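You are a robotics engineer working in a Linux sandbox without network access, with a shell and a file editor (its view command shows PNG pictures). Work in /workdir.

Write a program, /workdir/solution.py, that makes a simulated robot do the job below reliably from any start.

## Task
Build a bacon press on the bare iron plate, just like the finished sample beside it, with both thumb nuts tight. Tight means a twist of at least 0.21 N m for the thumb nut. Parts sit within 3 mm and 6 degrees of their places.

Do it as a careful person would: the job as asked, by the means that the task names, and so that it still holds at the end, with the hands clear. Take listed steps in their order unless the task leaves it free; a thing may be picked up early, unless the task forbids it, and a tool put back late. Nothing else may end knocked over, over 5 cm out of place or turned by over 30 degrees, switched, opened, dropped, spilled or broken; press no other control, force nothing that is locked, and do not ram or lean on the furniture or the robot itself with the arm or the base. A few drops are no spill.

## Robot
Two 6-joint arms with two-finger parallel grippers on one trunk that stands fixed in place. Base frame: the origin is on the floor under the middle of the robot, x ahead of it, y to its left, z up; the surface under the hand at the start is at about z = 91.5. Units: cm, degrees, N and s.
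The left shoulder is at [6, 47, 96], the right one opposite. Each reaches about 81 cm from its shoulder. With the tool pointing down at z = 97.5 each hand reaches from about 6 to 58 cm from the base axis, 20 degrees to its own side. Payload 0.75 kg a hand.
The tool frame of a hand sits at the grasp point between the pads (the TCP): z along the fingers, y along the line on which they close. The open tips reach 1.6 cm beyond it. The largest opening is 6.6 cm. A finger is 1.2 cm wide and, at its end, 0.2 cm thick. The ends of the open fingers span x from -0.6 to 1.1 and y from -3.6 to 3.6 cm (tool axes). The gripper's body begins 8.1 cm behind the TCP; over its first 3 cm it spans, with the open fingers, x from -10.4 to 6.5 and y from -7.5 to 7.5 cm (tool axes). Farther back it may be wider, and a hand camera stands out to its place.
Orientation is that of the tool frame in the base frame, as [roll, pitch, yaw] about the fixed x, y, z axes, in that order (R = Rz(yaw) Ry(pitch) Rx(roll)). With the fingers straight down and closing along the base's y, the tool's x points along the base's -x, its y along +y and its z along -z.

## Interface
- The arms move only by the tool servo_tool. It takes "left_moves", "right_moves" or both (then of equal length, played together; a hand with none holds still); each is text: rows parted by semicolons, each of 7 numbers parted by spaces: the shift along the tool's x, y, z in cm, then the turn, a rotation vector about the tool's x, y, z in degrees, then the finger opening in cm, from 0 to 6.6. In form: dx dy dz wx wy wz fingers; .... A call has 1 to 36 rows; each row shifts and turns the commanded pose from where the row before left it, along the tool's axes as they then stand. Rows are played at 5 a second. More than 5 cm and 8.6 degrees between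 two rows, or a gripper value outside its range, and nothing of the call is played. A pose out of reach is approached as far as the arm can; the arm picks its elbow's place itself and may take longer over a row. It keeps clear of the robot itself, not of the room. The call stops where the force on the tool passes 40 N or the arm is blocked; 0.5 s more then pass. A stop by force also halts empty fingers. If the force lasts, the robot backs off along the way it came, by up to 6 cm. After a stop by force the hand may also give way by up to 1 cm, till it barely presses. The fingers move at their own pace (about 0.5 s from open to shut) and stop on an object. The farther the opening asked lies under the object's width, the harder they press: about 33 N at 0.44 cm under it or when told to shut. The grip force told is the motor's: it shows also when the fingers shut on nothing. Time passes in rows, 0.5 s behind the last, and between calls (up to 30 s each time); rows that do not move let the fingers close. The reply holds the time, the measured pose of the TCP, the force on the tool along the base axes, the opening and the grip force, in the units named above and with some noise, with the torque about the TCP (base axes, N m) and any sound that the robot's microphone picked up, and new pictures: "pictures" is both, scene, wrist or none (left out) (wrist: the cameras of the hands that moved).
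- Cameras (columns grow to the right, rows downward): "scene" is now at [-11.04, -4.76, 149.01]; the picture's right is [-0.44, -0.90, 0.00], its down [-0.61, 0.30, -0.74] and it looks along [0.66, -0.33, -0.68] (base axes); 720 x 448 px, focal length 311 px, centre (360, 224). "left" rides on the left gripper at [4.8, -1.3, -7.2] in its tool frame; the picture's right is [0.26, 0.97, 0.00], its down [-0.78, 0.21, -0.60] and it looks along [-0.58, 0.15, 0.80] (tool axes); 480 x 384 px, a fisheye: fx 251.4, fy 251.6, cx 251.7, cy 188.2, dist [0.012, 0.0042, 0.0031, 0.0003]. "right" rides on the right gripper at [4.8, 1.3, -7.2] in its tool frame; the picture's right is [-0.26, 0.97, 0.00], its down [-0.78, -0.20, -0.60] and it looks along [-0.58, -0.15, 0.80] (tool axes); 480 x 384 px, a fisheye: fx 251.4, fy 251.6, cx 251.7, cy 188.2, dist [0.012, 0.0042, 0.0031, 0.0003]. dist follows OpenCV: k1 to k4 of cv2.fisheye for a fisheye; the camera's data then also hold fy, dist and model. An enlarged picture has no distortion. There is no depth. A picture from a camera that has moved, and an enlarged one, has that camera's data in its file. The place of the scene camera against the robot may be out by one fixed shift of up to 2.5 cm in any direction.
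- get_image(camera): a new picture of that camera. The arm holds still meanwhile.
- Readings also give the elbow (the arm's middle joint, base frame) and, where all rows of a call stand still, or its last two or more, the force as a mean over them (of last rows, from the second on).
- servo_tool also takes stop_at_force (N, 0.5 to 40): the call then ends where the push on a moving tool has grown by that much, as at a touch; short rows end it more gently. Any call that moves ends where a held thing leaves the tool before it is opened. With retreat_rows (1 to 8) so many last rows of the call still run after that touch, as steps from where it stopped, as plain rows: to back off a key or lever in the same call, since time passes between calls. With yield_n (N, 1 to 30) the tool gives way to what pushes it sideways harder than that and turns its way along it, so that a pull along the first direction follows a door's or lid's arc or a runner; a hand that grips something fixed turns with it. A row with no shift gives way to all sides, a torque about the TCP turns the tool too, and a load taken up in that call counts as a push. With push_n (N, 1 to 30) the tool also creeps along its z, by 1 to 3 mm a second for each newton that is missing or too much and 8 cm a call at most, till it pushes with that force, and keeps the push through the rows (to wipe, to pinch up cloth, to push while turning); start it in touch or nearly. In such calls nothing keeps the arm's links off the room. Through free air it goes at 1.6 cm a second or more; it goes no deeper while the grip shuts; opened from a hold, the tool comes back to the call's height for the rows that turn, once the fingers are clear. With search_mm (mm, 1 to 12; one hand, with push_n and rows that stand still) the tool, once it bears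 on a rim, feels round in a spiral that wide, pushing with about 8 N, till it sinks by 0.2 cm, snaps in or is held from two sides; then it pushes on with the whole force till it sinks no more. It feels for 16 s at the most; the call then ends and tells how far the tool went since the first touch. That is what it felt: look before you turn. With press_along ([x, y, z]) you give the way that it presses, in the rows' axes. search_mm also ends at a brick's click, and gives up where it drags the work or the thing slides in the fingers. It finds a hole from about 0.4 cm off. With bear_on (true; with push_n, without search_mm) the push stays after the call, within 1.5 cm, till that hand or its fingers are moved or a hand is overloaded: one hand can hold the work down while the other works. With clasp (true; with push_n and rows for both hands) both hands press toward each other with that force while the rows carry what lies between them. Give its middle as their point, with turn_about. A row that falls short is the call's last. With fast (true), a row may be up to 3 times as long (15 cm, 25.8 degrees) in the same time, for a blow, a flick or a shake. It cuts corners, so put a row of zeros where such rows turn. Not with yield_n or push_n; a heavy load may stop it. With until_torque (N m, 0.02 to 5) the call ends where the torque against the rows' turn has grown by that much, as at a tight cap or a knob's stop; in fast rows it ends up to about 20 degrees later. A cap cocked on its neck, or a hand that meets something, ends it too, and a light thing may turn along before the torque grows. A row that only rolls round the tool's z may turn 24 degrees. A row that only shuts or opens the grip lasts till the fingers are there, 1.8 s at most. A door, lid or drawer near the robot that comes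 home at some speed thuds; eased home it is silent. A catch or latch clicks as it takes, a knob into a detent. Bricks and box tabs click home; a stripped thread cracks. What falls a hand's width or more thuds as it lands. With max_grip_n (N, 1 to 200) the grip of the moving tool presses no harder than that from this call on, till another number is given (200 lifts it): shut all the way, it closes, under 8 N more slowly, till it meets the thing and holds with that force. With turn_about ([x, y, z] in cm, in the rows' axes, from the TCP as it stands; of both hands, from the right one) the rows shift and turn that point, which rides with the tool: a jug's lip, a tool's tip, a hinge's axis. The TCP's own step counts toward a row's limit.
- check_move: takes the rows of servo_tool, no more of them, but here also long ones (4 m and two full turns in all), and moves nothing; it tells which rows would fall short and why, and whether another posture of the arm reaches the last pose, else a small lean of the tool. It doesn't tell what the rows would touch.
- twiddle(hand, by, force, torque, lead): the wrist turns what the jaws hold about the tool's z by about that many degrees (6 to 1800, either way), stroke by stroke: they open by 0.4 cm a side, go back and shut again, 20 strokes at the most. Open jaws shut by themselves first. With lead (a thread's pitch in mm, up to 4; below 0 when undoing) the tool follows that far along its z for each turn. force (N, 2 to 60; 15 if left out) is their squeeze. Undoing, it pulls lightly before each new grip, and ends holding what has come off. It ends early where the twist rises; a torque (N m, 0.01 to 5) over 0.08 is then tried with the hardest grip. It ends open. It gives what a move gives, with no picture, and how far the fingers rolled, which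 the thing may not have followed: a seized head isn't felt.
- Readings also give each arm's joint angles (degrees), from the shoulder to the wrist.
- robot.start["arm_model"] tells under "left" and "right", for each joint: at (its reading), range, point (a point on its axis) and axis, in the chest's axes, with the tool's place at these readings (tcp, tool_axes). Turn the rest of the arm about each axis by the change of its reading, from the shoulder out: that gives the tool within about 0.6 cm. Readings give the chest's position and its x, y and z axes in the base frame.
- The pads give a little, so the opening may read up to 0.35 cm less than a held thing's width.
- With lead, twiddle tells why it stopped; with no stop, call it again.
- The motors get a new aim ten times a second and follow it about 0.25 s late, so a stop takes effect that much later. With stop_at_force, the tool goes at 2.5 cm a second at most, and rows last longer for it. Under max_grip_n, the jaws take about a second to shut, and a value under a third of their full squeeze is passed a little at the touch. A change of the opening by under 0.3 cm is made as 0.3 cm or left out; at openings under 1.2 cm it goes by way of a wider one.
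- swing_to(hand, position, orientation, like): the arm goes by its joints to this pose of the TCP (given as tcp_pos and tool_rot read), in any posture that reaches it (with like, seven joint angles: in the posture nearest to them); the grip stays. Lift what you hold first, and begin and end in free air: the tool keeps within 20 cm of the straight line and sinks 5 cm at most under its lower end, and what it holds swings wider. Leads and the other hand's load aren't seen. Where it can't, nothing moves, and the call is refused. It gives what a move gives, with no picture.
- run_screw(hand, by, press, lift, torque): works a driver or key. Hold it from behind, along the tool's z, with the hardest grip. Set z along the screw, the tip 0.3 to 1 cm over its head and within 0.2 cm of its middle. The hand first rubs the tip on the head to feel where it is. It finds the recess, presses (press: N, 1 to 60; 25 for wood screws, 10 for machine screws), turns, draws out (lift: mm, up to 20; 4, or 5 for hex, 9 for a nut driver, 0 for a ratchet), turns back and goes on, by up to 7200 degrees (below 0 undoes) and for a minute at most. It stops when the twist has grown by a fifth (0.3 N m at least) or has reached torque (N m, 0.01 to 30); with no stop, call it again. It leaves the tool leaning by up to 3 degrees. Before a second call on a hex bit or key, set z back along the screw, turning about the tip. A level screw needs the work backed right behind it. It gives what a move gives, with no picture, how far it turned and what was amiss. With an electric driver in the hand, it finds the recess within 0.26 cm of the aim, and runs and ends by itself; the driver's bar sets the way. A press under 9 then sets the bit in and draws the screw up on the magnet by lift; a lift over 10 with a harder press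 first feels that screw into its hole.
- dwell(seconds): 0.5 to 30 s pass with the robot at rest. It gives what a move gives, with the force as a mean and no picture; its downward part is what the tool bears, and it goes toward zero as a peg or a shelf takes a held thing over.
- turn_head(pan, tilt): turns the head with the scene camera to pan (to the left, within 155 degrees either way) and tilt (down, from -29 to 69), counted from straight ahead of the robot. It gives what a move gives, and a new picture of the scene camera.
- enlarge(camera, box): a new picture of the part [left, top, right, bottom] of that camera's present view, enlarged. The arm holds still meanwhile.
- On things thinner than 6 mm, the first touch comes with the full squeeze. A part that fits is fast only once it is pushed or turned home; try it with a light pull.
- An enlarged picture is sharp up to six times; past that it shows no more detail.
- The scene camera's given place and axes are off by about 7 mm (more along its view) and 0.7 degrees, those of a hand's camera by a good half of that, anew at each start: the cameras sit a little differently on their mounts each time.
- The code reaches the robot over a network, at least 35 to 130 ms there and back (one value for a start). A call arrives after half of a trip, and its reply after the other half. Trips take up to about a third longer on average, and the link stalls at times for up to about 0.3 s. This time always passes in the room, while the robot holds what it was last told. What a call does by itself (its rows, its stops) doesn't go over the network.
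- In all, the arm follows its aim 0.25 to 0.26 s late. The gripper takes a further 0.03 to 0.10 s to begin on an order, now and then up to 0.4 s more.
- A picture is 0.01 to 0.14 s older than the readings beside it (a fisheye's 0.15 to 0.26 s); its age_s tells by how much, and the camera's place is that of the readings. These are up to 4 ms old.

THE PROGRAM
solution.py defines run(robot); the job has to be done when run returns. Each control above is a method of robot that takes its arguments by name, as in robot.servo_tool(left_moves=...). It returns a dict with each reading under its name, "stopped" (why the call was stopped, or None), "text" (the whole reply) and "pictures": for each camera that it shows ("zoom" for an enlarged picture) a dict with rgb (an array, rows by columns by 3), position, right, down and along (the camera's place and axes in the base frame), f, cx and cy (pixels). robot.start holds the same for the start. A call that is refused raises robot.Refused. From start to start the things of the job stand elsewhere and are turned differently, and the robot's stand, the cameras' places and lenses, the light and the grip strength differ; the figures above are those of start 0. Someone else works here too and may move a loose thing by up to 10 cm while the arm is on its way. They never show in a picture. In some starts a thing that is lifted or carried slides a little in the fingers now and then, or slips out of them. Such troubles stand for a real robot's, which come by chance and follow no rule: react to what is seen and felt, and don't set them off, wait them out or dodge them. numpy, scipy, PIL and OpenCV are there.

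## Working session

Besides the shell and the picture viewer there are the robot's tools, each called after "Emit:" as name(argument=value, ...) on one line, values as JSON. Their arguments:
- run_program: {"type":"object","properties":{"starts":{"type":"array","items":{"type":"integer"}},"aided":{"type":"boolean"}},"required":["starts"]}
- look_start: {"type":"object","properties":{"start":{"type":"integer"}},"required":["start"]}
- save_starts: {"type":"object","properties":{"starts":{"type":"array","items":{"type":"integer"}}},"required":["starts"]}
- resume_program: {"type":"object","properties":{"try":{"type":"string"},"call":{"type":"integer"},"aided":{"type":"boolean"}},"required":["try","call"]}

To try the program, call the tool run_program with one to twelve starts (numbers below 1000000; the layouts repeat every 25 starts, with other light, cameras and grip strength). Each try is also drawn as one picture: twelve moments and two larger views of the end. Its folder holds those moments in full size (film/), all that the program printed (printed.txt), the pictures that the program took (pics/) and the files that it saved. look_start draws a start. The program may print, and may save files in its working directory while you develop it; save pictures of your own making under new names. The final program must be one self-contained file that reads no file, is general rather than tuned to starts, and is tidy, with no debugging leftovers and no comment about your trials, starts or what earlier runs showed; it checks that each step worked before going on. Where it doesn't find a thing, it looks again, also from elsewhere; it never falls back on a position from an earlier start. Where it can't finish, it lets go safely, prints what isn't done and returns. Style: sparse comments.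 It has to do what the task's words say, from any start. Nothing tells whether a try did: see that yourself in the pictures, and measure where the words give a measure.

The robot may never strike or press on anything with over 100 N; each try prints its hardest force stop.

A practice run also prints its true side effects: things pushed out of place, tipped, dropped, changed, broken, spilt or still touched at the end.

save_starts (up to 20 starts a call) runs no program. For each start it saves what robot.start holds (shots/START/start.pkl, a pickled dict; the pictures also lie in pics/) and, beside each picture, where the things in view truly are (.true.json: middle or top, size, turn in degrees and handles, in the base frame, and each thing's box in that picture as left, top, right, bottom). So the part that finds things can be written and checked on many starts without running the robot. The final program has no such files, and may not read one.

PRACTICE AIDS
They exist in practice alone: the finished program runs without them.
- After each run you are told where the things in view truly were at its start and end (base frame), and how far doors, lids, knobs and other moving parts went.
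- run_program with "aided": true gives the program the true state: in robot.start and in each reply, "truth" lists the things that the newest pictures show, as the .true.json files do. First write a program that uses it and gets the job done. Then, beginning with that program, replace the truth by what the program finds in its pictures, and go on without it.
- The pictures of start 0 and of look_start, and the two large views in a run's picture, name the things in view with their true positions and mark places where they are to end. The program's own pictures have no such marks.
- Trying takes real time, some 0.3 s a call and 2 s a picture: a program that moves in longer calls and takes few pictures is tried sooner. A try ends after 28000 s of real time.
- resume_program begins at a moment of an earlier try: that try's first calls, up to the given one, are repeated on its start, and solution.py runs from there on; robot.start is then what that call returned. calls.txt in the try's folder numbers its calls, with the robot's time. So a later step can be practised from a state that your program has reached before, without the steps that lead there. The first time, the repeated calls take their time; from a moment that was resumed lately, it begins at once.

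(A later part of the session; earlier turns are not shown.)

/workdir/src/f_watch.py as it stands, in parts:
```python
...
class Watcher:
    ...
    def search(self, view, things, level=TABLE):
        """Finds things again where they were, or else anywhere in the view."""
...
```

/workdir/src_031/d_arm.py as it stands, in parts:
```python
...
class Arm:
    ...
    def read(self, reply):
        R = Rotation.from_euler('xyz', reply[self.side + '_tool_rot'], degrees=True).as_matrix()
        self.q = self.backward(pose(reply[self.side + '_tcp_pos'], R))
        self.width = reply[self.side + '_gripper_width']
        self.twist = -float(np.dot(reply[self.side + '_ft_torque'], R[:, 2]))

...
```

Emit:
run_program(starts=[100,101,103,105,107,109,111,113,115,117,120,122], aided=true)

```text
start 100: the program ran to its end; ended at 1746 s after 1029 calls; force stops 0; side effects: none; picture: runs/033_start100/film.png
truly, at the start (base frame, cm): bacon press plate middle [43.5, -14.9, 96.9], turned -96.0 degrees; press weight middle [44.0, 5.0, 92.1], turned -83.0 degrees; copper heat shield middle [34.7, 2.7, 92.0], turned -102.0 degrees; walnut grip middle [47.5, -32.4, 92.5], turned -88.0 degrees; steel spacer middle [40.0, -38.7, 93.2], turned 83.0 degrees; brass ferrule middle [51.5, -44.5, 92.3], turned -129.0 degrees; steel spacer middle [39.4, -27.7, 93.2], turned -180.0 degrees; brass ferrule middle [59.8, -34.3, 92.3], turned 13.0 degrees; thumb nut middle [33.8, -9.5, 92.2], turned -110.0 degrees; thumb nut middle [33.6, -24.9, 92.2], turned -91.0 degrees
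truly, at the end (base frame, cm): bacon press plate middle [43.5, -25.0, 96.9], turned -95.0 degrees; press weight middle [43.6, -25.1, 93.3], turned -95.0 degrees; copper heat shield middle [43.6, -25.0, 97.0], turned -95.0 degrees; walnut grip middle [43.6, -24.9, 100.1], turned 84.0 degrees; steel spacer middle [43.9, -20.3, 95.6], turned -154.0 degrees; brass ferrule middle [44.0, -20.3, 98.3], turned -77.0 degrees; steel spacer middle [43.1, -29.7, 95.6], turned -19.0 degrees; brass ferrule middle [43.2, -29.7, 98.3], turned 25.0 degrees; thumb nut middle [104.6, -58.5, 92.9], turned -3.0 degrees; thumb nut middle [43.1, -29.7, 101.8], turned -172.0 degrees
Setback: r (stopped in row 19 : the held thing left the tool; the commanded pose is now th
Setback: dropped.
Setback: dropped.
Setback: dropped.
Setback: r (stopped in row 4 : the held thing left the tool; the commanded pose is now the
Setback: dropped.
Giving up: the nut is nowhere to be seen
Not done: mounting a nut, tightening the nuts.

start 101: the program ran to its end; ended at 1699 s after 798 calls; force stops 0; side effects: bp nut0 on the floor; picture: runs/033_start101/film.png
truly, at the start (base frame, cm): bacon press plate middle [45.6, -12.1, 96.9], turned -94.0 degrees; press weight middle [44.0, 8.4, 92.1], turned -96.0 degrees; copper heat shield middle [34.2, 10.4, 92.0], turned -78.0 degrees; walnut grip middle [44.7, -29.9, 92.5], turned -112.0 degrees; steel spacer middle [45.9, -41.1, 93.2], turned 27.0 degrees; brass ferrule middle [38.7, -45.6, 92.3], turned 34.0 degrees; steel spacer middle [33.3, -22.2, 93.2], turned -97.0 degrees; brass ferrule middle [59.3, -20.7, 92.3], turned -179.0 degrees; thumb nut middle [34.1, -1.1, 92.2], turned 125.0 degrees; thumb nut middle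 [34.5, -11.1, 92.2], turned -50.0 degrees
truly, at the end (base frame, cm): bacon press plate middle [42.3, -24.3, 96.9], turned -81.0 degrees; press weight middle [42.3, -24.4, 93.3], turned -80.0 degrees; copper heat shield middle [42.3, -24.3, 97.8], turned -82.0 degrees; walnut grip middle [42.4, -24.2, 100.1], turned -81.0 degrees; steel spacer middle [43.0, -29.0, 95.6], turned 120.0 degrees; brass ferrule middle [41.6, -19.7, 98.3], turned 144.0 degrees; steel spacer middle [41.6, -19.7, 95.6], turned 121.0 degrees; brass ferrule middle [43.0, -29.0, 98.3], turned 179.0 degrees; thumb nut middle [31.4, 38.2, 1.4], turned 49.0 degrees; thumb nut middle [43.0, -29.0, 101.8], turned -148.0 degrees
Setback: dropped.
Setback: dropped.
Setback: dropped.
Setback: dropped.
Setback: dropped.
Giving up: the nut is nowhere to be seen
Not done: mounting a nut, tightening the nuts.

start 103: the program ran to its end; ended at 1317 s after 951 calls; force stops 0; side effects: none; picture: runs/033_start103/film.png
truly, at the start (base frame, cm): bacon press plate middle [50.0, -4.9, 96.9], turned -180.0 degrees; press weight middle [44.4, 9.6, 92.1], turned -105.0 degrees; copper heat shield middle [33.5, 15.4, 92.0], turned -84.0 degrees; walnut grip middle [48.2, -21.5, 92.5], turned -67.0 degrees; steel spacer middle [37.0, -14.2, 93.2], turned 173.0 degrees; brass ferrule middle [46.1, -34.6, 92.3], turned 71.0 degrees; steel spacer middle [61.1, -20.2, 93.2], turned -150.0 degrees; brass ferrule middle [33.1, -18.7, 92.3], turned -130.0 degrees; thumb nut middle [37.0, 3.7, 92.2], turned -92.0 degrees; thumb nut middle [36.5, -1.7, 92.2], turned -119.0 degrees
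truly, at the end (base frame, cm): bacon press plate middle [40.5, -23.9, 96.9], turned -133.0 degrees; press weight middle [40.6, -23.8, 93.3], turned -134.0 degrees; copper heat shield middle [40.6, -23.9, 97.0], turned -134.0 degrees; walnut grip middle [40.6, -23.9, 100.1], turned -134.0 degrees; steel spacer middle [37.4, -27.3, 95.6], turned 178.0 degrees; brass ferrule middle [37.3, -27.3, 98.3], turned 36.0 degrees; steel spacer middle [43.8, -20.5, 95.6], turned -126.0 degrees; brass ferrule middle [43.8, -20.4, 98.3], turned -146.0 degrees; thumb nut middle [37.3, -27.3, 101.8], turned 104.0 degrees; thumb nut middle [43.8, -20.5, 101.8], turned -163.0 degrees
Setback: the spacer is not where it was.
Setback: dropped.
Setback: dropped.
Setback: dropped.
Setback: dropped.
Setback: dropped.
The press is built and both nuts are tight.

start 105: the program ran to its end; ended at 2339 s after 1170 calls; force stops 0; side effects: none; picture: runs/033_start105/film.png
truly, at the start (base frame, cm): bacon press plate middle [44.2, -2.7, 96.9], turned -84.0 degrees; press weight middle [44.6, 19.3, 92.1], turned 78.0 degrees; copper heat shield middle [35.4, 18.7, 92.0], turned -106.0 degrees; walnut grip middle [43.0, -21.7, 92.5], turned -97.0 degrees; steel spacer middle [49.3, -32.8, 93.2], turned 38.0 degrees; brass ferrule middle [60.9, -3.0, 92.3], turned -157.0 degrees; steel spacer middle [33.2, -14.1, 93.2], turned -34.0 degrees; brass ferrule middle [43.1, -33.0, 92.3], turned 27.0 degrees; thumb nut middle [35.3, 3.2, 92.2], turned 174.0 degrees; thumb nut middle [30.0, -1.1, 92.2], turned -101.0 degrees
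truly, at the end (base frame, cm): bacon press plate middle [39.3, -20.2, 96.9], turned -86.0 degrees; press weight middle [39.4, -20.1, 93.3], turned 94.0 degrees; copper heat shield middle [39.3, -20.1, 97.0], turned 95.0 degrees; walnut grip middle [39.2, -20.3, 100.1], turned -86.0 degrees; steel spacer middle [39.7, -24.8, 95.6], turned 53.0 degrees; brass ferrule middle [39.0, -15.5, 98.3], turned -106.0 degrees; steel spacer middle [39.0, -15.5, 95.6], turned 57.0 degrees; brass ferrule middle [39.6, -24.8, 98.3], turned -105.0 degrees; thumb nut middle [39.6, -24.9, 101.8], turned 130.0 degrees; thumb nut middle [90.5, -43.2, 92.9], turned 173.0 degrees
Setback: dropped.
Setback: dropped.
Setback: dropped.
Setback: dropped.
Setback: dropped.
Setback: the nut is not where it was.
Giving up: the nut is nowhere to be seen
Not done: mounting a nut, tightening the nuts.

start 107: the program ran to its end; ended at 1852 s after 1415 calls; force stops 19, the hardest at 48 N; side effects: none; picture: runs/033_start107/film.png
truly, at the start (base frame, cm): bacon press plate middle [52.5, 2.3, 96.9], turned -154.0 degrees; press weight middle [43.5, 19.5, 92.1], turned -76.0 degrees; copper heat shield middle [32.9, 27.1, 92.0], turned 79.0 degrees; walnut grip middle [46.4, -17.0, 92.5], turned -125.0 degrees; steel spacer middle [45.4, -26.8, 93.2], turned 40.0 degrees; brass ferrule middle [35.1, 2.7, 92.3], turned -128.0 degrees; steel spacer middle [31.9, -11.2, 93.2], turned 15.0 degrees; brass ferrule middle [35.9, -30.2, 92.3], turned 147.0 degrees; thumb nut middle [29.7, 17.0, 92.2], turned -5.0 degrees; thumb nut middle [38.7, -4.2, 92.2], turned 32.0 degrees; finished sample press middle [56.5, 22.5, 97.1], turned -90.0 degrees
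truly, at the end (base frame, cm): bacon press plate middle [39.1, -23.5, 96.9], turned -124.0 degrees; press weight middle [39.0, -23.4, 93.3], turned -124.0 degrees; copper heat shield middle [46.3, -55.5, 92.0], turned 179.0 degrees; walnut grip middle [53.2, -42.3, 92.5], turned -158.0 degrees; steel spacer middle [36.4, -27.4, 95.6], turned 63.0 degrees; brass ferrule middle [35.1, 2.7, 92.3], turned -128.0 degrees; steel spacer middle [41.7, -19.6, 95.6], turned 0.0 degrees; brass ferrule middle [41.1, -40.3, 92.3], turned 126.0 degrees; thumb nut middle [29.7, 17.0, 92.2], turned -5.0 degrees; thumb nut middle [41.2, -48.1, 92.2], turned -21.0 degrees; finished sample press middle [56.5, 22.5, 97.1], turned -90.0 degrees
Setback: dropped.
Setback: dropped.
Setback: a move is out of the right arm's reach.
Setback: the shield does not go on the stud.
Setback: the shield does not go on the stud.
Setback: the shield does not go on the stud.
Giving up: too much has gone wrong
Not done: mounting a shield, mounting a ferrule, mounting a ferrule, mounting a grip, moun

start 109: the program ran to its end; ended at 2017 s after 1187 calls; force stops 0; side effects: bp spacer1 on the floor; picture: runs/033_start109/film.png
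truly, at the start (base frame, cm): bacon press plate middle [49.6, -7.1, 96.9], turned -91.0 degrees; press weight middle [51.8, 15.7, 92.1], turned -89.0 degrees; copper heat shield middle [41.0, 14.4, 92.0], turned -96.0 degrees; walnut grip middle [50.8, -25.7, 92.5], turned -108.0 degrees; steel spacer middle [59.5, -12.8, 93.2], turned -165.0 degrees; brass ferrule middle [41.9, -40.3, 92.3], turned -54.0 degrees; steel spacer middle [49.7, -35.9, 93.2], turned -157.0 degrees; brass ferrule middle [41.7, -30.0, 92.3], turned -112.0 degrees; thumb nut middle [38.5, 1.6, 92.2], turned 111.0 degrees; thumb nut middle [38.9, -21.9, 92.2], turned -35.0 degrees
truly, at the end (base frame, cm): bacon press plate middle [41.1, -32.9, 96.9], turned -90.0 degrees; press weight middle [41.1, -32.8, 93.3], turned -90.0 degrees; copper heat shield middle [39.1, 12.0, 92.0], turned -97.0 degrees; walnut grip middle [53.6, -47.9, 92.5], turned -135.0 degrees; steel spacer middle [41.1, -37.6, 95.6], turned -164.0 degrees; brass ferrule middle [41.7, -55.6, 92.3], turned -79.0 degrees; brass ferrule middle [49.7, -59.7, 92.3], turned -156.0 degrees; thumb nut middle [53.7, -35.8, 92.2], turned 68.0 degrees; thumb nut middle [41.4, -48.0, 92.2], turned -75.0 degrees
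Setback: the weight is not where it was.
Setback: dropped.
Setback: the spacer cannot be made out.
Setback: the spacer cannot be made out.
Setback: the spacer is not where it was.
Setback: the spacer is not where it was.
Giving up: too much has gone wrong
Not done: mounting a spacer, mounting a shield, mounting a ferrule, mounting a ferrule, mo

start 111: the program ran to its end; ended at 1119 s after 936 calls; force stops 0; side effects: none; picture: runs/033_start111/film.png
truly, at the start (base frame, cm): bacon press plate middle [41.6, -10.9, 96.9], turned -91.0 degrees; press weight middle [43.7, 10.1, 92.1], turned -88.0 degrees; copper heat shield middle [35.4, 11.0, 92.0], turned -99.0 degrees; walnut grip middle [51.3, -32.8, 92.5], turned -102.0 degrees; steel spacer middle [59.2, -12.5, 93.2], turned 151.0 degrees; brass ferrule middle [57.6, -34.7, 92.3], turned -104.0 degrees; steel spacer middle [56.5, -43.5, 93.2], turned -123.0 degrees; brass ferrule middle [39.2, -42.7, 92.3], turned -169.0 degrees; thumb nut middle [32.3, -10.6, 92.2], turned -55.0 degrees; thumb nut middle [39.5, -24.5, 92.2], turned -68.0 degrees; finished sample press middle [56.5, 7.5, 97.1], turned -90.0 degrees
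truly, at the end (base frame, cm): bacon press plate middle [38.0, -18.8, 96.9], turned -102.0 degrees; press weight middle [38.1, -18.7, 93.3], turned -102.0 degrees; copper heat shield middle [38.0, -18.8, 97.0], turned 76.0 degrees; walnut grip middle [42.4, -18.9, 93.7], turned -103.0 degrees; steel spacer middle [39.0, -14.3, 95.6], turned 146.0 degrees; brass ferrule middle [36.9, -23.4, 98.3], turned -87.0 degrees; steel spacer middle [36.9, -23.4, 95.6], turned -62.0 degrees; brass ferrule middle [39.0, -14.2, 98.3], turned -161.0 degrees; thumb nut middle [54.2, -42.9, 92.2], turned -104.0 degrees; thumb nut middle [54.3, -51.1, 92.2], turned 28.0 degrees
Setback: the weight is not where it was.
Setback: dropped.
Setback: dropped.
Setback: dropped.
Setback: dropped.
Setback: no grip can be reached.
Giving up: too much has gone wrong
Not done: mounting a grip, mounting a nut, mounting a nut, tightening the nuts.

start 113: the program ran to its end; ended at 1181 s after 891 calls; force stops 0; side effects: none; picture: runs/033_start113/film.png
truly, at the start (base frame, cm): bacon press plate middle [52.2, -14.0, 96.9], turned -2.0 degrees; press weight middle [46.3, 5.0, 92.1], turned -102.0 degrees; copper heat shield middle [35.8, 2.2, 92.0], turned -107.0 degrees; walnut grip middle [47.2, -33.2, 92.5], turned -76.0 degrees; steel spacer middle [33.3, -41.8, 93.2], turned -22.0 degrees; brass ferrule middle [45.4, -22.5, 92.3], turned -130.0 degrees; steel spacer middle [54.3, -27.1, 93.2], turned 156.0 degrees; brass ferrule middle [34.5, -32.0, 92.3], turned -8.0 degrees; thumb nut middle [39.5, -14.3, 92.2], turned -62.0 degrees; thumb nut middle [40.3, -24.3, 92.2], turned 172.0 degrees
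truly, at the end (base frame, cm): bacon press plate middle [41.5, -25.2, 96.9], turned 28.0 degrees; press weight middle [41.5, -25.1, 93.3], turned -152.0 degrees; copper heat shield middle [43.3, -64.9, 92.0], turned -179.0 degrees; walnut grip middle [53.7, -39.6, 92.5], turned -135.0 degrees; steel spacer middle [45.6, -23.0, 95.6], turned -3.0 degrees; brass ferrule middle [43.7, -47.4, 92.3], turned -42.0 degrees; steel spacer middle [37.3, -27.4, 95.6], turned 96.0 degrees; brass ferrule middle [41.7, -41.6, 92.3], turned -27.0 degrees; thumb nut middle [49.9, -51.3, 92.2], turned 113.0 degrees; thumb nut middle [41.8, -57.5, 92.2], turned 150.0 degrees
Setback: dropped.
Setback: dropped.
Setback: the shield does not go on the stud.
Setback: the shield has slipped.
Setback: a move is out of the right arm's reach.
Setback: a move is out of the right arm's reach.
Giving up: too much has gone wrong
Not done: mounting a shield, mounting a ferrule, mounting a ferrule, mounting a grip, moun

start 115: the program ran to its end; ended at 1287 s after 998 calls; force stops 0; side effects: bp ferrule0 is still touched; bp ferrule1 is still touched; picture: runs/033_start115/film.png
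truly, at the start (base frame, cm): bacon press plate middle [46.4, -12.1, 96.9], turned -90.0 degrees; press weight middle [44.9, 7.7, 92.1], turned -92.0 degrees; copper heat shield middle [35.5, 9.2, 92.0], turned 105.0 degrees; walnut grip middle [59.3, -23.0, 92.5], turned -74.0 degrees; steel spacer middle [42.4, -37.7, 93.2], turned -109.0 degrees; brass ferrule middle [55.4, -7.5, 92.3], turned 61.0 degrees; steel spacer middle [48.9, -41.4, 93.2], turned -26.0 degrees; brass ferrule middle [34.4, -25.0, 92.3], turned -135.0 degrees; thumb nut middle [35.0, -2.3, 92.2], turned -139.0 degrees; thumb nut middle [36.7, -10.7, 92.2], turned -43.0 degrees
truly, at the end (base frame, cm): bacon press plate middle [39.7, -35.8, 96.9], turned -60.0 degrees; press weight middle [39.7, -35.7, 93.3], turned -60.0 degrees; copper heat shield middle [40.4, -28.9, 95.8], turned -138.0 degrees; walnut grip middle [59.3, -23.0, 92.5], turned -74.0 degrees; steel spacer middle [37.3, -31.8, 95.6], turned 108.0 degrees; brass ferrule middle [49.2, -53.5, 95.5], turned -37.0 degrees; steel spacer middle [42.0, -39.8, 95.6], turned 11.0 degrees; brass ferrule middle [49.7, -53.7, 97.2], turned -113.0 degrees; thumb nut middle [35.0, -2.3, 92.2], turned -139.0 degrees; thumb nut middle [36.7, -10.7, 92.2], turned -43.0 degrees; sealed bacon pack middle [84.7, -65.8, 98.1]
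Setback: the spacer is not where it was.
Setback: dropped.
Setback: r (stopped in row 4 : the held thing left the tool; the commanded pose is now the
Setback: dropped.
Setback: dropped.
Setback: the ferrule cannot be made out.
Giving up: too much has gone wrong
Not done: mounting a ferrule, mounting a grip, mounting a nut, mounting a nut, tightening

start 117: the program ran to its end; ended at 1916 s after 1347 calls; force stops 2, the hardest at 49 N; side effects: bp ferrule1 on the floor; picture: runs/033_start117/film.png
truly, at the start (base frame, cm): bacon press plate middle [45.0, 4.0, 96.9], turned -90.0 degrees; press weight middle [44.3, 25.3, 92.1], turned -93.0 degrees; copper heat shield middle [36.4, 22.8, 92.0], turned -92.0 degrees; walnut grip middle [53.1, -13.5, 92.5], turned -60.0 degrees; steel spacer middle [52.9, 7.4, 93.2], turned -145.0 degrees; brass ferrule middle [39.3, -22.2, 92.3], turned -25.0 degrees; steel spacer middle [38.9, -8.0, 93.2], turned -44.0 degrees; brass ferrule middle [44.5, -17.6, 92.3], turned -117.0 degrees; thumb nut middle [29.6, 15.5, 92.2], turned 119.0 degrees; thumb nut middle [34.2, 5.0, 92.2], turned 32.0 degrees; finished sample press middle [56.5, 22.5, 97.1], turned -90.0 degrees
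truly, at the end (base frame, cm): bacon press plate middle [40.9, -20.7, 96.9], turned -77.0 degrees; press weight middle [41.0, -20.6, 93.3], turned -77.0 degrees; copper heat shield middle [40.9, -20.7, 97.8], turned -78.0 degrees; walnut grip middle [41.0, -43.4, 92.5], turned 135.0 degrees; steel spacer middle [41.9, -25.3, 95.6], turned 164.0 degrees; brass ferrule middle [42.0, -25.4, 98.3], turned -13.0 degrees; steel spacer middle [39.9, -16.2, 95.6], turned 83.0 degrees; thumb nut middle [29.6, 15.5, 92.2], turned 119.0 degrees; thumb nut middle [34.2, 5.0, 92.2], turned 32.0 degrees; finished sample press middle [56.5, 22.5, 97.1], turned -90.0 degrees
Setback: dropped.
Setback: dropped.
Setback: the shield sticks on the stud.
Setback: the shield sticks on the stud.
Setback: dropped.
Giving up: the ferrule is nowhere to be seen
Not done: mounting a ferrule, mounting a grip, mounting a nut, mounting a nut, tightening

start 120: the program ran to its end; ended at 2678 s after 2277 calls; force stops 0; side effects: none; picture: runs/033_start120/film.png
truly, at the start (base frame, cm): bacon press plate middle [51.1, -11.8, 96.9], turned 95.0 degrees; press weight middle [44.1, 9.7, 92.1], turned 112.0 degrees; copper heat shield middle [34.2, 5.1, 92.0], turned -100.0 degrees; walnut grip middle [61.1, -23.1, 92.5], turned -98.0 degrees; steel spacer middle [36.4, -33.8, 93.2], turned 59.0 degrees; brass ferrule middle [49.1, -40.6, 92.3], turned -131.0 degrees; steel spacer middle [44.4, -44.2, 93.2], turned -129.0 degrees; brass ferrule middle [32.4, -11.0, 92.3], turned -87.0 degrees; thumb nut middle [35.9, -15.7, 92.2], turned -82.0 degrees; thumb nut middle [38.4, -5.1, 92.2], turned -8.0 degrees
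truly, at the end (base frame, cm): bacon press plate middle [42.0, -26.4, 96.9], turned 85.0 degrees; press weight middle [42.1, -26.3, 93.3], turned 85.0 degrees; copper heat shield middle [32.5, 13.0, 92.0], turned -101.0 degrees; walnut grip middle [61.1, -23.1, 92.5], turned -98.0 degrees; steel spacer middle [41.6, -31.1, 95.6], turned 64.0 degrees; brass ferrule middle [49.1, -40.6, 92.3], turned -131.0 degrees; steel spacer middle [41.9, -27.2, 95.6], turned -127.0 degrees; brass ferrule middle [32.4, -11.0, 92.3], turned -87.0 degrees; thumb nut middle [54.2, -35.7, 92.2], turned -176.0 degrees; thumb nut middle [42.1, -45.9, 92.2], turned -59.0 degrees
Setback: dropped.
Setback: the spacer sticks on the stud.
Setback: the spacer sticks on the stud.
Setback: the spacer sticks on the stud.
Setback: the spacer sticks on the stud.
Setback: the spacer sticks on the stud.
Giving up: too much has gone wrong
Not done: mounting a spacer, mounting a shield, mounting a ferrule, mounting a ferrule, mo

start 122: the program ran to its end; ended at 1212 s after 843 calls; force stops 2, the hardest at 43 N; side effects: bp grip on the floor; picture: runs/033_start122/film.png
truly, at the start (base frame, cm): bacon press plate middle [44.4, -6.2, 96.9], turned -82.0 degrees; press weight middle [56.3, -15.9, 92.1], turned 77.0 degrees; copper heat shield middle [38.6, 12.6, 92.0], turned 151.0 degrees; walnut grip middle [48.6, -26.0, 92.5], turned -87.0 degrees; steel spacer middle [55.7, -27.0, 93.2], turned -47.0 degrees; brass ferrule middle [40.7, -22.0, 92.3], turned 86.0 degrees; steel spacer middle [43.2, -29.5, 93.2], turned -144.0 degrees; brass ferrule middle [44.7, -41.9, 92.3], turned -19.0 degrees; thumb nut middle [34.7, 1.0, 92.2], turned -63.0 degrees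; thumb nut middle [34.5, -21.9, 92.2], turned -160.0 degrees
truly, at the end (base frame, cm): bacon press plate middle [39.2, -22.4, 96.9], turned -85.0 degrees; press weight middle [39.1, -22.5, 93.3], turned 95.0 degrees; copper heat shield middle [39.2, -22.5, 97.0], turned -85.0 degrees; walnut grip middle [7.5, -37.1, 1.0], turned -115.0 degrees; steel spacer middle [38.8, -17.7, 95.6], turned -29.0 degrees; brass ferrule middle [38.9, -17.8, 98.3], turned 116.0 degrees; steel spacer middle [39.5, -27.2, 95.6], turned -33.0 degrees; brass ferrule middle [39.6, -27.1, 98.3], turned -51.0 degrees; thumb nut middle [34.7, 1.0, 92.2], turned -63.0 degrees; thumb nut middle [51.9, -39.7, 92.2], turned 168.0 degrees
Setback: dropped.
Setback: dropped.
Setback: r (stopped in row 3 : the force on the tool passed its limit at 41 N (the reading
Setback: r (stopped in row 3 : the force on the tool passed its limit at 43 N (the reading
Setback: dropped.
Setback: dropped.
Giving up: the grip is nowhere to be seen
Not done: mounting a grip, mounting a nut, mounting a nut, tightening the nuts.
```

```bash
cd /workdir && for s in 100 101 103 105 107 109 111 113 115 117 120 122; do echo "== $s"; grep -E "DROP|PRINT" runs/033_start$s/dev.txt | cut -c1-150 | sed 's/  */ /g' | awk '{k=$4$5$6$7$8; if(k!=p || $3=="DROP") print; p=k}' | grep -v "Setback: dropped" | head -12; done
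```

```text
== 100
 29 44.7 PRINT Setback: the right arm stopped (stopped in row 19 (right hand): the held thing left the tool; the commanded pose is now the measured 
 185 247.6 DROP spacer [0.89 2.65 0. ] 0 [([-13.5, 2.7, 1.7], 0, -2), ([-3.4, 3.2, 4.1], 0, 33)]
 302 395.1 DROP shield [0.3 5.15 0. ] 0 [([0.6, 5.5, 1.1], 21, 0)]
 391 502.8 DROP ferrule [-1.46 2.54 0. ] 0 [([-14.5, 10.4, 1.0], 90, -74), ([-7.3, -16.3, 0.8], 0, -71)]
 474 593.6 PRINT Setback: the right arm stopped (stopped in row 4 (right hand): the held thing left the tool; the commanded pose is now the measured o
 536 661.1 DROP grip [ 2.5 -3.28 0. ] 0 [([2.8, -10.1, 1.4], 90, 1)]
 806 951.1 DROP nut [ 1.25 -1.21 0. ] 56 [([0.6, 0.8, 8.6], 0, 0), ([-22.4, -49.2, 1.4], 90, 57), ([-0.3, 11.3, 0.7], 0, 0)]
1029 1745.9 PRINT Giving up: the nut is nowhere to be seen
1029 1745.9 PRINT Not done: mounting a nut, tightening the nuts.
== 101
 164 232.2 DROP spacer [-1.67 -0.68 0. ] 0 [([-5.8, 0.2, 4.1], 0, -54), ([4.0, 9.8, 1.7], 0, -16)]
 286 392.1 DROP shield [ 2.61 -1.19 0. ] -58 [([0.9, -4.6, 2.1], 166, -85)]
 381 512.4 DROP ferrule [-0.44 2.9 0. ] 39 [([-5.5, 7.4, 0.8], 180, 36), ([1.5, -16.0, 0.8], 0, 81)]
 477 621.4 DROP grip [-2.29 -0.65 0. ] 13 [([1.1, -9.2, 1.4], 90, -1)]
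 569 729.3 DROP nut [0.14 1.7 0. ] 0 [([0.8, 1.0, 8.6], 180, 1), ([53.8, 14.5, -90.1], 90, -49), ([14.8, 6.9, 0.7], 0, 31)]
 798 1698.2 PRINT Giving up: the nut is nowhere to be seen
 798 1698.2 PRINT Not done: mounting a nut, tightening the nuts.
== 103
 45 62.7 PRINT Setback: the spacer is not where it was.
 257 377.3 DROP spacer [ 1.6 -0.76 0. ] 0 [([-3.2, -0.9, 4.1], 0, -44), ([16.8, -12.1, 1.7], 0, -16)]
 408 569.1 DROP shield [-1.15 1.47 0. ] 0 [([-1.3, 10.2, 1.3], 0, -2)]
 502 685.7 DROP ferrule [1.23 1.24 0. ] 0 [([-3.3, 1.2, 6.8], 0, 38), ([-0.7, 11.6, 0.8], 0, 1)]
 608 821.9 DROP grip [-0.02 -0.71 0. ] 0 [([-3.9, -18.9, 1.0], 0, -1)]
 694 922.7 DROP nut [-0.21 -1.91 0. ] 37 [([-0.0, 0.2, 8.6], 0, 0), ([-4.8, -8.0, 0.7], 0, 28), ([13.2, 18.5, 0.7], 0, 14)]
 951 1317.3 PRINT The press is built and both nuts are tight.
== 105
 353 574.6 DROP spacer [-0.07 0.53 0. ] 0 [([-13.2, -8.1, 1.7], 0, -55), ([-4.5, 9.6, 0.9], 90, 60)]
 509 798.2 DROP shield [-2.94 -4.59 0. ] 59 [([-2.9, -4.2, 2.3], 17, 44)]
 654 980.3 DROP ferrule [ 0.94 -2.43 0. ] 0 [([16.2, -21.4, 0.8], 0, -70), ([-13.9, -8.8, 0.8], 0, -33)]
 782 1142.3 DROP grip [0.6 5.34 0. ] 0 [([1.1, 6.9, 1.6], 30, 0)]
 898 1279.5 DROP nut [-1.1 2.4 0. ] -58 [([0.4, 0.7, 8.6], 0, 1), ([-34.7, 0.6, 0.7], 0, 5), ([-20.3, -29.3, 1.4], 90, 74)]
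1008 1529.1 PRINT Setback: the nut is not where it was.
1170 2338.2 PRINT Giving up: the nut is nowhere to be seen
1170 2338.2 PRINT Not done: mounting a nut, tightening the nuts.
== 107
 262 390.7 DROP spacer [ 1.23 -1.46 0. ] 0 [([-4.0, -0.7, 4.1], 0, -11), ([5.5, 13.4, 1.7], 0, -40)]
 386 549.4 DROP shield [ 2.51 -1.33 0. ] -30 [([-1.5, -7.2, 1.2], 171, -30)]
 609 829.7 PRINT Setback: a move is out of the right arm's reach.
 760 1003.1 PRINT Setback: the shield does not go on the stud.
1236 1555.8 PRINT Setback: the right arm stopped (stopped in row 6 (right hand): the force on the tool passed its limit at 47 N (the readings are from
1406 1835.9 PRINT Giving up: too much has gone wrong
1415 1852.0 PRINT Not done: mounting a shield, mounting a ferrule, mounting a ferrule, mounting a grip, mounting a nut, mounting a nut, tightening the
== 109
 118 182.3 PRINT Setback: the weight is not where it was.
 242 372.2 DROP spacer [0.35 3.29 0. ] -38 [([11.9, -15.1, 1.7], 0, -69), ([-12.4, 11.5, -90.6], 90, 61)]
 257 399.8 PRINT Setback: the spacer cannot be made out.
 321 537.5 PRINT Setback: the spacer is not where it was.
 523 892.7 PRINT Setback: the spacer cannot be made out.
 628 1073.8 PRINT Setback: the spacer is not where it was.
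1135 1943.5 PRINT Setback: the spacer cannot be made out.
1171 2009.9 PRINT Setback: no spacer can be reached.
1187 2009.9 PRINT Giving up: too much has gone wrong
1187 2009.9 PRINT Not done: mounting a spacer, mounting a shield, mounting a ferrule, mounting a ferrule, mounting a grip, mounting a nut, mounting a 
== 111
 72 111.9 PRINT Setback: the weight is not where it was.
 212 290.5 DROP spacer [0.23 1.76 0. ] 0 [([9.2, -18.3, 1.7], 0, 62), ([-4.0, 1.9, 4.1], 0, -3)]
 384 508.4 DROP shield [2.38 3.78 0. ] 0 [([3.0, 3.3, 2.3], 21, 0)]
 580 728.4 DROP ferrule [-0.76 -0.87 0. ] 0 [([-12.9, -17.6, 0.8], 0, -11), ([-8.8, -7.6, 1.0], 90, 30)]
 810 1016.5 DROP grip [ 0.41 -4.35 0. ] 0 [([1.3, -3.9, 2.2], 0, 0)]
 860 1079.1 PRINT Setback: no grip can be reached.
 936 1079.1 PRINT Giving up: too much has gone wrong
 936 1079.1 PRINT Not done: mounting a grip, mounting a nut, mounting a nut, tightening the nuts.
== 113
 284 371.1 DROP spacer [-0.31 -1.6 0. ] 0 [([-15.1, -10.5, 1.7], 0, -49), ([-5.2, -1.3, 4.1], 0, -40)]
 384 490.3 DROP shield [1.7 2.01 0. ] -2 [([1.4, 8.0, 1.2], 169, -17)]
 569 695.0 PRINT Setback: the shield does not go on the stud.
 711 854.5 PRINT Setback: the shield has slipped.
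 720 868.9 PRINT Setback: a move is out of the right arm's reach.
 882 1164.1 PRINT Giving up: too much has gone wrong
 891 1180.7 PRINT Not done: mounting a shield, mounting a ferrule, mounting a ferrule, mounting a grip, mounting a nut, mounting a nut, tightening the
== 115
 23 30.3 PRINT Setback: the spacer is not where it was.
 157 205.1 DROP spacer [-1.53 -2.78 0. ] 54 [([-6.9, -11.7, 1.7], 0, 0), ([-17.5, -2.7, 1.7], 0, 55)]
 282 362.3 PRINT Setback: the right arm stopped (stopped in row 4 (right hand): the held thing left the tool; the commanded pose is now the measured o
 309 394.4 DROP shield [-0.49 -0.56 0. ] 0 [([-0.1, -6.4, 0.5], 180, 0)]
 528 651.4 DROP ferrule [-1.17 -1.1 0. ] 0 [([25.0, -25.5, 0.8], 0, -56), ([-6.2, 0.9, 7.0], 90, -3)]
 543 670.4 PRINT Setback: the ferrule cannot be made out.
 679 862.9 PRINT Setback: the fingers missed the plate.
 861 1066.5 PRINT Setback: a move is out of the right arm's reach.
 985 1265.1 PRINT Giving up: too much has gone wrong
 988 1270.6 PRINT Setback: a move is out of the right arm's reach.
 998 1287.2 PRINT Not done: mounting a ferrule, mounting a grip, mounting a nut, mounting a nut, tightening the nuts.
== 117
 276 397.5 DROP spacer [-0.76 -2.43 0. ] 0 [([29.0, -10.5, 1.7], 0, -46), ([-5.0, -9.3, 0.9], 90, 0)]
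 474 659.8 DROP shield [-0.95 4.86 0. ] 38 [([-8.7, 7.4, 0.5], 180, 17)]
 702 901.9 PRINT Setback: the shield sticks on the stud.
1147 1375.5 DROP ferrule [0.05 0.67 0. ] 0 [([-12.5, -6.4, 0.8], 0, 34), ([24.3, 0.4, -90.5], 90, -51)]
1347 1915.9 PRINT Giving up: the ferrule is nowhere to be seen
1347 1915.9 PRINT Not done: mounting a ferrule, mounting a grip, mounting a nut, mounting a nut, tightening the nuts.
== 120
 192 284.9 DROP spacer [0.18 1.6 0. ] 0 [([-22.8, -0.5, 1.7], 0, -56), ([-4.4, 1.5, 4.1], 0, -17)]
 383 496.2 PRINT Setback: the spacer sticks on the stud.
2010 2280.6 PRINT Setback: the spacer is not where it was.
2245 2653.8 PRINT Setback: no spacer can be reached.
2277 2653.8 PRINT Giving up: too much has gone wrong
2277 2653.8 PRINT Not done: mounting a spacer, mounting a shield, mounting a ferrule, mounting a ferrule, mounting a grip, mounting a nut, mounting a 
== 122
 226 305.5 DROP spacer [-0.5 -2.21 0. ] 0 [([-5.6, -15.6, 1.7], 0, 38), ([-4.9, -10.1, 1.7], 180, 47)]
 362 484.9 DROP shield [-2.07 1.75 0. ] -13 [([-5.1, 8.0, 1.1], 21, -22)]
 438 612.6 PRINT Setback: the right arm stopped (stopped in row 3 (right hand): the force on the tool passed its limit at 41 N (the readings are from 
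 548 744.3 DROP ferrule [1.45 0.41 0. ] 0 [([-25.8, -7.5, 0.8], 0, -16), ([-3.0, 1.0, 6.8], 0, 87)]
 678 900.4 DROP grip [1.97 2.68 0. ] 0 [([-11.6, 33.7, -90.5], 0, -29)]
 843 1212.1 PRINT Giving up: the grip is nowhere to be seen
 843 1212.1 PRINT Not done: mounting a grip, mounting a nut, mounting a nut, tightening the nuts.
```

```bash
cd /workdir && cat > t32.py <<'EOF'
import glob,re,sys
n=0
for d in sorted(glob.glob('runs/0[23]*_start*')):
    try: L=open(d+'/dev.txt').read().split('\n')
    except: continue
    if int(d[5:8])<24: continue
    takes=sum(' take ' in l for l in L); n+=takes
    for i,l in enumerate(L):
        if 'left the tool' in l and 'STOPPED' in l:
            ctx=[x for x in L[:i] if re.search(r'^ *\d+ +[\d.]+ +(take|thread|put_down|lower|run_down|pull|drag|tighten) ',x)][-1]
            go=next((x for x in L[i:] if ' go ' in x),'')
            z=re.search(r'\[([^\]]*)\]',go)
            print(d[5:],l[:10],re.sub(r'\[.*','',ctx[11:].strip())[:24],z and z[1].split()[2])
print(n,'takes')
EOF
python3 t32.py | tail -70
```

```text
028_start49  409 569.7 take grip 96.48
028_start53  138 207.7 put_down T 109.11
028_start53  538 671.7 thread grip 96.6
028_start53  706 909.5 thread nut 108.23
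028_start55   29  42.8 put_down T 108.3
028_start58   72  99.6 put_down T 108.37
028_start58  180 352.6 put_down T 111.65
029_start16  206 327.1 take weight 97.56
029_start16  242 370.6 thread weight 107.43
029_start16  665 886.5 put_down T 96.23
029_start16 1608 2062. take grip 96.18
029_start16 1985 2526. take grip 96.15
029_start3  167 252.7 put_down T 108.98
029_start32  212 327.4 take weight 97.16
029_start38   29  40.8 put_down T 98.09
029_start45  312 431.5 thread shield 99.63
029_start48  651 851.5 thread nut 95.97
029_start52   76 113.0 take ferrule 96.05
029_start52  252 400.5 take weight 97.07
029_start52  279 440.3 take weight 97.56
029_start53   72 102.6 put_down T 95.86
029_start53  563 702.2 put_down T 99.38
029_start53  780 950.7 thread grip 96.97
029_start53  868 1050. thread nut 105.19
029_start58   68  95.3 take nut 95.98
029_start58  407 599.3 thread spacer 98.49
030_start1  867 1393. take weight 97.84
030_start11   84 138.9 put_down T 94.56
030_start15   44  75.9 put_down T 110.03
030_start4   50  72.5 put_down T 97.67
032_start90   86 133.1 take weight 96.88
032_start96   30  44.6 put_down T 95.8
032_start96   87 129.5 take weight 97.66
032_start96  183 268.2 take weight 97.83
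032_start96  252 377.0 take shield 95.49
033_start100   29  44.7 put_down T 96.77
033_start100  474 593.6 take ferrule 95.8
033_start115  282 362.3 take shield 95.45
988 takes
```

```bash
cd /workdir && awk '$1>=192 && $1<=390' runs/033_start120/dev.txt | grep -vE " go | offsets|look_around|  see " | cut -c1-190 | head -50
```

```text
 192 284.9  DROP spacer [0.18 1.6  0.  ] 0 [([-22.8, -0.5, 1.7], 0, -56), ([-4.4, 1.5, 4.1], 0, -17)]
 192 284.9 PRINT Setback: dropped.
 192 284.9 recover
 193 286.0  grip 1.6 w 1.6 0.1 moved [ 0.03  0.06 -0.01]
 198 288.9 survey 1.6s real 772 plate[ 42.6 -27.2] sample[56.9  7.5] lying spacer[34.1 -0.8] spacer[ 41.8 -50.1] shield[34.   5.1] ferrule[ 32.1 -11. ] ferrule[ 49.2 -40.9] grip[ 61.4 -23.3]
 198 288.9 examine lying spacer[34.1 -0.8]
 201 295.2  IDENT lying spacer {'spacer': '0.13/1.00', 'lying spacer': '0.43/1.00'} true [ 40.9 -31.5  95.6] err [-8.34 30.55 -1.56] yaw -83.6 tilt 0/7.4
 206 302.8 survey 0.6s real 804 plate[ 42.7 -27.2] sample[57.   7.5] spacer[ 41.8 -50.1] shield[34.   5.1] ferrule[ 32.2 -11. ] ferrule[ 49.3 -40.9] grip[ 61.5 -23.3] nut[38.2 -5. ] nut[ 35.
 206 302.8 plan_mount spacer[ 41.8 -50.1] -> (0.00,spacer[ 41.8 -50.1],(0.00,right,-0.09,0.00,0.00),(0.00,right,0.39,0.00,0.00)) 0.1s
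 206 302.8 take spacer[ 41.8 -50.1] (0.00,right,-0.09,0.00,0.00)
 212 311.8  grip 0.0 w 1.79 32.1 moved [ 0.03 -0.01 -0.05]
 214 313.2 mount spacer[ 42.  -50.2] -4.75 2.40 (0.00,right,0.39,0.00,0.00)
 214 313.2  thread spacer[ 42.  -50.2] -4.75 0.39
 227 327.1    FELT spacer 9.96 seen 9.94
 227 327.1   hop spacer[ 42.1 -31.8] -> True 0.3s
 227 327.1  lower spacer[ 42.1 -31.8] 2.40 0.39
 232 332.8   FELT spacer 5.83 seen 5.75
 240 341.4    FELT spacer 5.72 seen 5.71
 240 341.4   hop spacer[ 42.2 -31.8] -> False 0.3s
 248 350.1    FELT spacer 5.69 seen 5.72
 248 350.1   hop spacer[ 42.3 -31.8] -> False 0.3s
 253 355.9    FELT spacer 5.68 seen 5.70
 253 355.9   hop spacer[ 42.3 -31.8] -> False 0.3s
 258 361.5    FELT spacer 5.71 seen 5.71
 258 361.5   hop spacer[ 42.1 -31.8] -> False 0.3s
 266 370.1    FELT spacer 5.72 seen 5.73
 266 370.1   hop spacer[ 42.2 -31.8] -> False 0.3s
 272 376.9    FELT spacer 5.74 seen 5.71
 272 376.9   hop spacer[ 42.2 -31.7] -> False 0.3s
 279 384.4    FELT spacer 5.73 seen 5.73
 279 384.4   hop spacer[ 42.2 -31.8] -> False 0.3s
 287 393.0    FELT spacer 5.73 seen 5.73
 287 393.0   hop spacer[ 42.2 -31.8] -> False 0.3s
 295 401.7    FELT spacer 5.77 seen 5.73
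 295 401.7   hop spacer[ 42.2 -31.7] -> False 0.3s
 303 410.4    FELT spacer 5.75 seen 5.76
 303 410.4   hop spacer[ 42.2 -31.8] -> False 0.3s
 311 418.8    FELT spacer 5.76 seen 5.75
 311 418.8   hop spacer[ 42.3 -31.7] -> False 0.3s
 319 427.6    FELT spacer 5.74 seen 5.74
 319 427.6   hop spacer[ 42.2 -31.8] -> False 0.3s
 327 436.0    FELT spacer 5.76 seen 5.77
 327 436.0   hop spacer[ 42.2 -31.8] -> False 0.3s
 335 444.5    FELT spacer 5.77 seen 5.77
 335 444.5   hop spacer[ 42.2 -31.7] -> False 0.3s
 343 453.0    FELT spacer 5.76 seen 5.75
 343 453.0   hop spacer[ 42.2 -31.8] -> False 0.3s
 351 461.4    FELT spacer 5.77 seen 5.73
 351 461.4   hop spacer[ 42.4 -31.7] -> False 0.3s
 359 470.1    FELT spacer 5.77 seen 5.75
```

```bash
cd /workdir && awk '$1>=690 && $1<=745' runs/033_start113/dev.txt | grep -vE " offsets|look_around" | cut -c1-185 | sed 's/  */ /g' | tail -42
```

```text
 707 851.0 go r 1 [ 41.79 -25.75 103.75] miss [-0.04 -0.01 0.16] [ 0.1 -0.2 -0.1 -0.3 0.2 0.3] F [-10. -5. -4.] w 3.57
 708 852.5 go r 4 [ 42.03 -25.76 103.59] miss [ 0.21 -0.01 0.71] [-0.1 -0.6 -0.1 0.1 -0.7 0.5] F [ 2. 0. 15.] w 3.57
 709 854.5 go r 6 [ 42.38 -25.66 103.52] miss [0.34 0.1 1.29] [-0.2 -0.9 -0.5 0.9 -0.9 -0.4] F [ 3. 1. 20.] w 3.57
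 710 854.5 see shield FAIL 0.37 0.62 sd [0.1 0.08 0.16] d [0. 0. 0.] [0. 0. 0.] true [ 43.4 -24.4 102.8] err [-0.88 -1.07 -0.2 ] yaw -2.3 tilt 173/3.8
 711 854.5 see shield FAIL 0.35 0.65 sd [0.32 0.31 1.21] d [0. 0. 0.] [0. 0. 0.] true [ 43.4 -24.4 102.8] err [-0.88 -1.07 -0.2 ] yaw -2.3 tilt 173/3.8
 711 854.5 FELT shield 10.55 seen 10.91
 711 854.5 PRINT Setback: the shield has slipped.
 711 854.5 recover
 712 856.3 go r 3 [ 42.21 -25.63 106.76] miss [-0.23 -0.01 0.06] [ 0.2 -0.4 0.3 -0.4 0.1 0.3] F [ 1. 0. -10.] w 3.57
 713 861.6 go r 22 [ 30.34 -47.41 118.93] miss [ 0.33 -0.41 -0.07] [-0.9 0.4 -0.2 -0.2 -0.4 -0.3] F [-10. 2. -14.] w 3.57
 717 861.6 survey 0.5s real 2321 plate[ 41.9 -25.5] sample[57.2 2.5] ferrule[ 43.9 -47.7] ferrule[ 41.9 -41.8] grip[ 54.2 -39.9] nut[ 41.9 -57.9] nut[ 50.2 -51.8]
 717 861.6 put_down T[ 38. -66. 91.5] (0.07,right,-0.79,0.00,0.00)
 718 868.9 go r 25 [ 38.14 -65.5 96.14] miss [ 0.25 0.51 -0.36] [ 0.2 0.4 0. 4.5 -0.3 -3.6] F [12. -5. -2.] w 3.57
 719 868.9 see shield FAIL 0.40 0.66 sd [0.33 0.32 1.25] d [0. 0. 0.] [0. 0. 0.] true [ 39.4 -66. 95.3] err [-1.22 0.54 -0.13] yaw -2.4 tilt 172/1.5
 720 868.9 see shield FAIL 0.40 0.71 sd [0.44 0.44 1.73] d [0. 0. 0.] [0. 0. 0.] true [ 39.4 -66. 95.3] err [-1.23 0.54 -0.14] yaw -2.4 tilt 172/1.5
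 720 868.9 PRINT Setback: a move is out of the right arm's reach.
 720 868.9 recover
 721 871.8 go r 8 [ 38.12 -65.37 106.46] miss [ 0.06 0.12 -0.24] [0. 0.2 0.1 0.6 0.1 0.2] F [ 1. 1. -9.] w 3.57
 722 876.4 go r 19 [ 30.09 -47.41 119.01] miss [ 0.08 -0.41 0.01] [-0.5 -0. -0. -0.6 -0.2 0.3] F [ -8. -1. -14.] w 3.57
 726 876.4 survey 0.5s real 2364 plate[ 41.9 -25.5] sample[57.2 2.5] ferrule[ 43.9 -47.7] ferrule[ 41.9 -41.8] grip[ 54.2 -39.9] nut[ 41.9 -57.9] nut[ 50.2 -51.8]
 726 876.4 put_down T[ 38. -66. 91.5] (0.07,right,-0.79,0.00,0.00)
 727 883.7 go r 25 [ 38.06 -65.53 96.32] miss [ 0.17 0.47 -0.18] [ 0.2 -0. 0.3 3.2 -0.7 -2.8] F [12. -4. -2.] w 3.57
 728 883.7 see shield FAIL 0.40 0.72 sd [0.45 0.45 1.76] d [0. 0. 0.] [0. 0. 0.] true [ 39.3 -66. 95.5] err [-1.2 0.47 -0.13] yaw -2.3 tilt 172/1.0
 729 883.7 see shield OK 0.41 0.72 sd [0.54 0.54 2.13] d [0.61 0.02 0.11] [1.2 4.7 0.9] true [ 39.3 -66. 95.5] err [-0.72 0.04 -0.03] yaw -1.2 tilt 172/5.5
 729 883.7 PRINT Setback: a move is out of the right arm's reach.
 729 883.7 recover
 730 886.4 go r 7 [ 37.82 -65.48 106.6 ] miss [-0.17 0.06 -0.1 ] [-0.1 -0.1 0.1 0.4 0.5 -0. ] F [ 2. -1. -10.] w 3.57
 731 891.0 go r 19 [ 30.11 -47.49 119.15] miss [ 0.1 -0.49 0.15] [-0.3 0.2 -0.5 -1.2 0.2 0.9] F [ -8. -2. -13.] w 3.57
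 735 891.0 survey 0.5s real 2407 plate[ 41.9 -25.5] sample[57.2 2.5] ferrule[ 43.9 -47.7] ferrule[ 41.9 -41.8] grip[ 54.2 -39.9] nut[ 41.9 -57.9] nut[ 50.2 -51.8]
 735 891.0 put_down T[ 38. -66. 91.5] (0.07,right,-0.79,0.00,0.00)
 736 898.6 go r 27 [ 37.57 -64.98 96.46] miss [ 0.18 0.5 -0.04] [ 0.3 -0.2 0.1 3.4 -0.6 -3.2] F [11. -4. -2.] w 3.57
 737 898.6 see shield OK 0.45 0.71 sd [0.12 0.09 0.31] d [0.03 0.06 0.08] [ 0.8 -0.8 0.6] true [ 38.9 -65.6 95.8] err [-0.73 0.14 -0.03] yaw -0.5 tilt 175/1.5
 737 898.6 PRINT Setback: a move is out of the right arm's reach.
 737 898.6 recover
 738 901.0 go r 7 [ 37.48 -65.08 106.5 ] miss [-0.02 -0.1 -0.2 ] [-0.2 0.2 0.1 -0.1 -0.2 0.5] F [ 2. 0. -11.] w 3.57
 739 905.6 go r 19 [ 29.87 -47.62 119.01] miss [-0.14 -0.62 0.01] [-0.4 -0.4 0.3 -1.5 -0.1 0.5] F [ -7. -1. -10.] w 3.57
 743 905.6 survey 0.5s real 2449 plate[ 41.9 -25.5] sample[57.2 2.5] ferrule[ 43.9 -47.7] ferrule[ 41.9 -41.8] grip[ 54.2 -39.9] nut[ 41.9 -57.9] nut[ 50.2 -51.8]
 743 905.6 put_down T[ 38. -66. 91.5] (0.07,right,-0.79,0.00,0.00)
 744 913.3 go r 27 [ 37.5 -65.06 96.23] miss [ 0.14 0.43 -0.27] [ 0.3 0.1 0.2 2. -0.6 -1.4] F [ 9. -3. -4.] w 3.57
 745 913.3 see shield OK 0.44 0.70 sd [0.11 0.08 0.3 ] d [ 0.01 0.01 -0. ] [0.3 0.1 0. ] true [ 38.8 -65.7 95.6] err [-0.73 0.13 -0.1 ] yaw -0.7 tilt 175/1.2
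 745 913.3 PRINT Setback: a move is out of the right arm's reach.
 745 913.3 recover
```

```bash
cd /workdir && cat > t33.py <<'EOF'
import glob,re,numpy as np,collections
R=collections.defaultdict(list)
for d in sorted(glob.glob('runs/03*_start*')+glob.glob('runs/029_start*')):
    try: L=open(d+'/dev.txt').read().split('\n')
    except: continue
    for i,l in enumerate(L):
        if 'IDENT' in l and 'see' in L[i-1]:
            m=re.search(r'see (.*?) (OK|FAIL) ([\d.]+) ([\d.]+)',L[i-1]); e=re.search(r'err \[([^\]]*)\]',l)
            if not m: continue
            e=np.linalg.norm(np.array(e[1].split(),float)[:2]) if e else 99
            R[m[1],e<2.5].append(float(m[3]))
for k in sorted(R): print(k,sorted(R[k])[:14] if k[1] else sorted(R[k])[::-1][:14],len(R[k]))
EOF
python3 t33.py
```

```text
('ferrule', np.True_) [0.6, 0.62, 0.63, 0.66, 0.67, 0.68, 0.68, 0.69, 0.7] 9
('grip', np.True_) [0.8, 0.8, 0.82, 0.83, 0.84, 0.84, 0.86, 0.86, 0.86, 0.87, 0.89, 0.89, 0.89] 13
('lying ferrule', np.False_) [0.0, 0.0, 0.0] 3
('lying ferrule', np.True_) [0.55, 0.6, 0.66] 3
('lying grip', np.True_) [0.85, 0.86] 2
('lying nut', np.True_) [0.5] 1
('lying spacer', np.False_) [0.52, 0.49, 0.48, 0.45, 0.44, 0.43, 0.43, 0.43, 0.43, 0.43, 0.43, 0.43, 0.42, 0.42] 51
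('lying spacer', np.True_) [0.61, 0.69] 2
('lying weight', np.True_) [0.71, 0.75, 0.76] 3
('nut', np.True_) [0.65, 0.69, 0.71, 0.72, 0.72, 0.72, 0.74, 0.74, 0.76, 0.77] 10
('shield', np.True_) [0.59, 0.61, 0.63, 0.63, 0.64, 0.65, 0.65, 0.66, 0.67, 0.67, 0.67, 0.67, 0.68, 0.68] 24
('spacer', np.False_) [0.46, 0.22, 0.11] 3
('spacer', np.True_) [0.6, 0.62, 0.63, 0.63, 0.64, 0.65, 0.65, 0.65, 0.65, 0.66, 0.67, 0.67, 0.67, 0.68] 18
('upturned nut', np.True_) [0.67] 1
('weight', np.False_) [0.67, 0.52, 0.46, 0.46, 0.44, 0.41, 0.37, 0.37, 0.36, 0.35, 0.35, 0.34, 0.33, 0.33] 69
('weight', np.True_) [0.45, 0.47, 0.55, 0.57, 0.57, 0.6, 0.6, 0.61, 0.62, 0.62, 0.63, 0.65, 0.65, 0.65] 147
```

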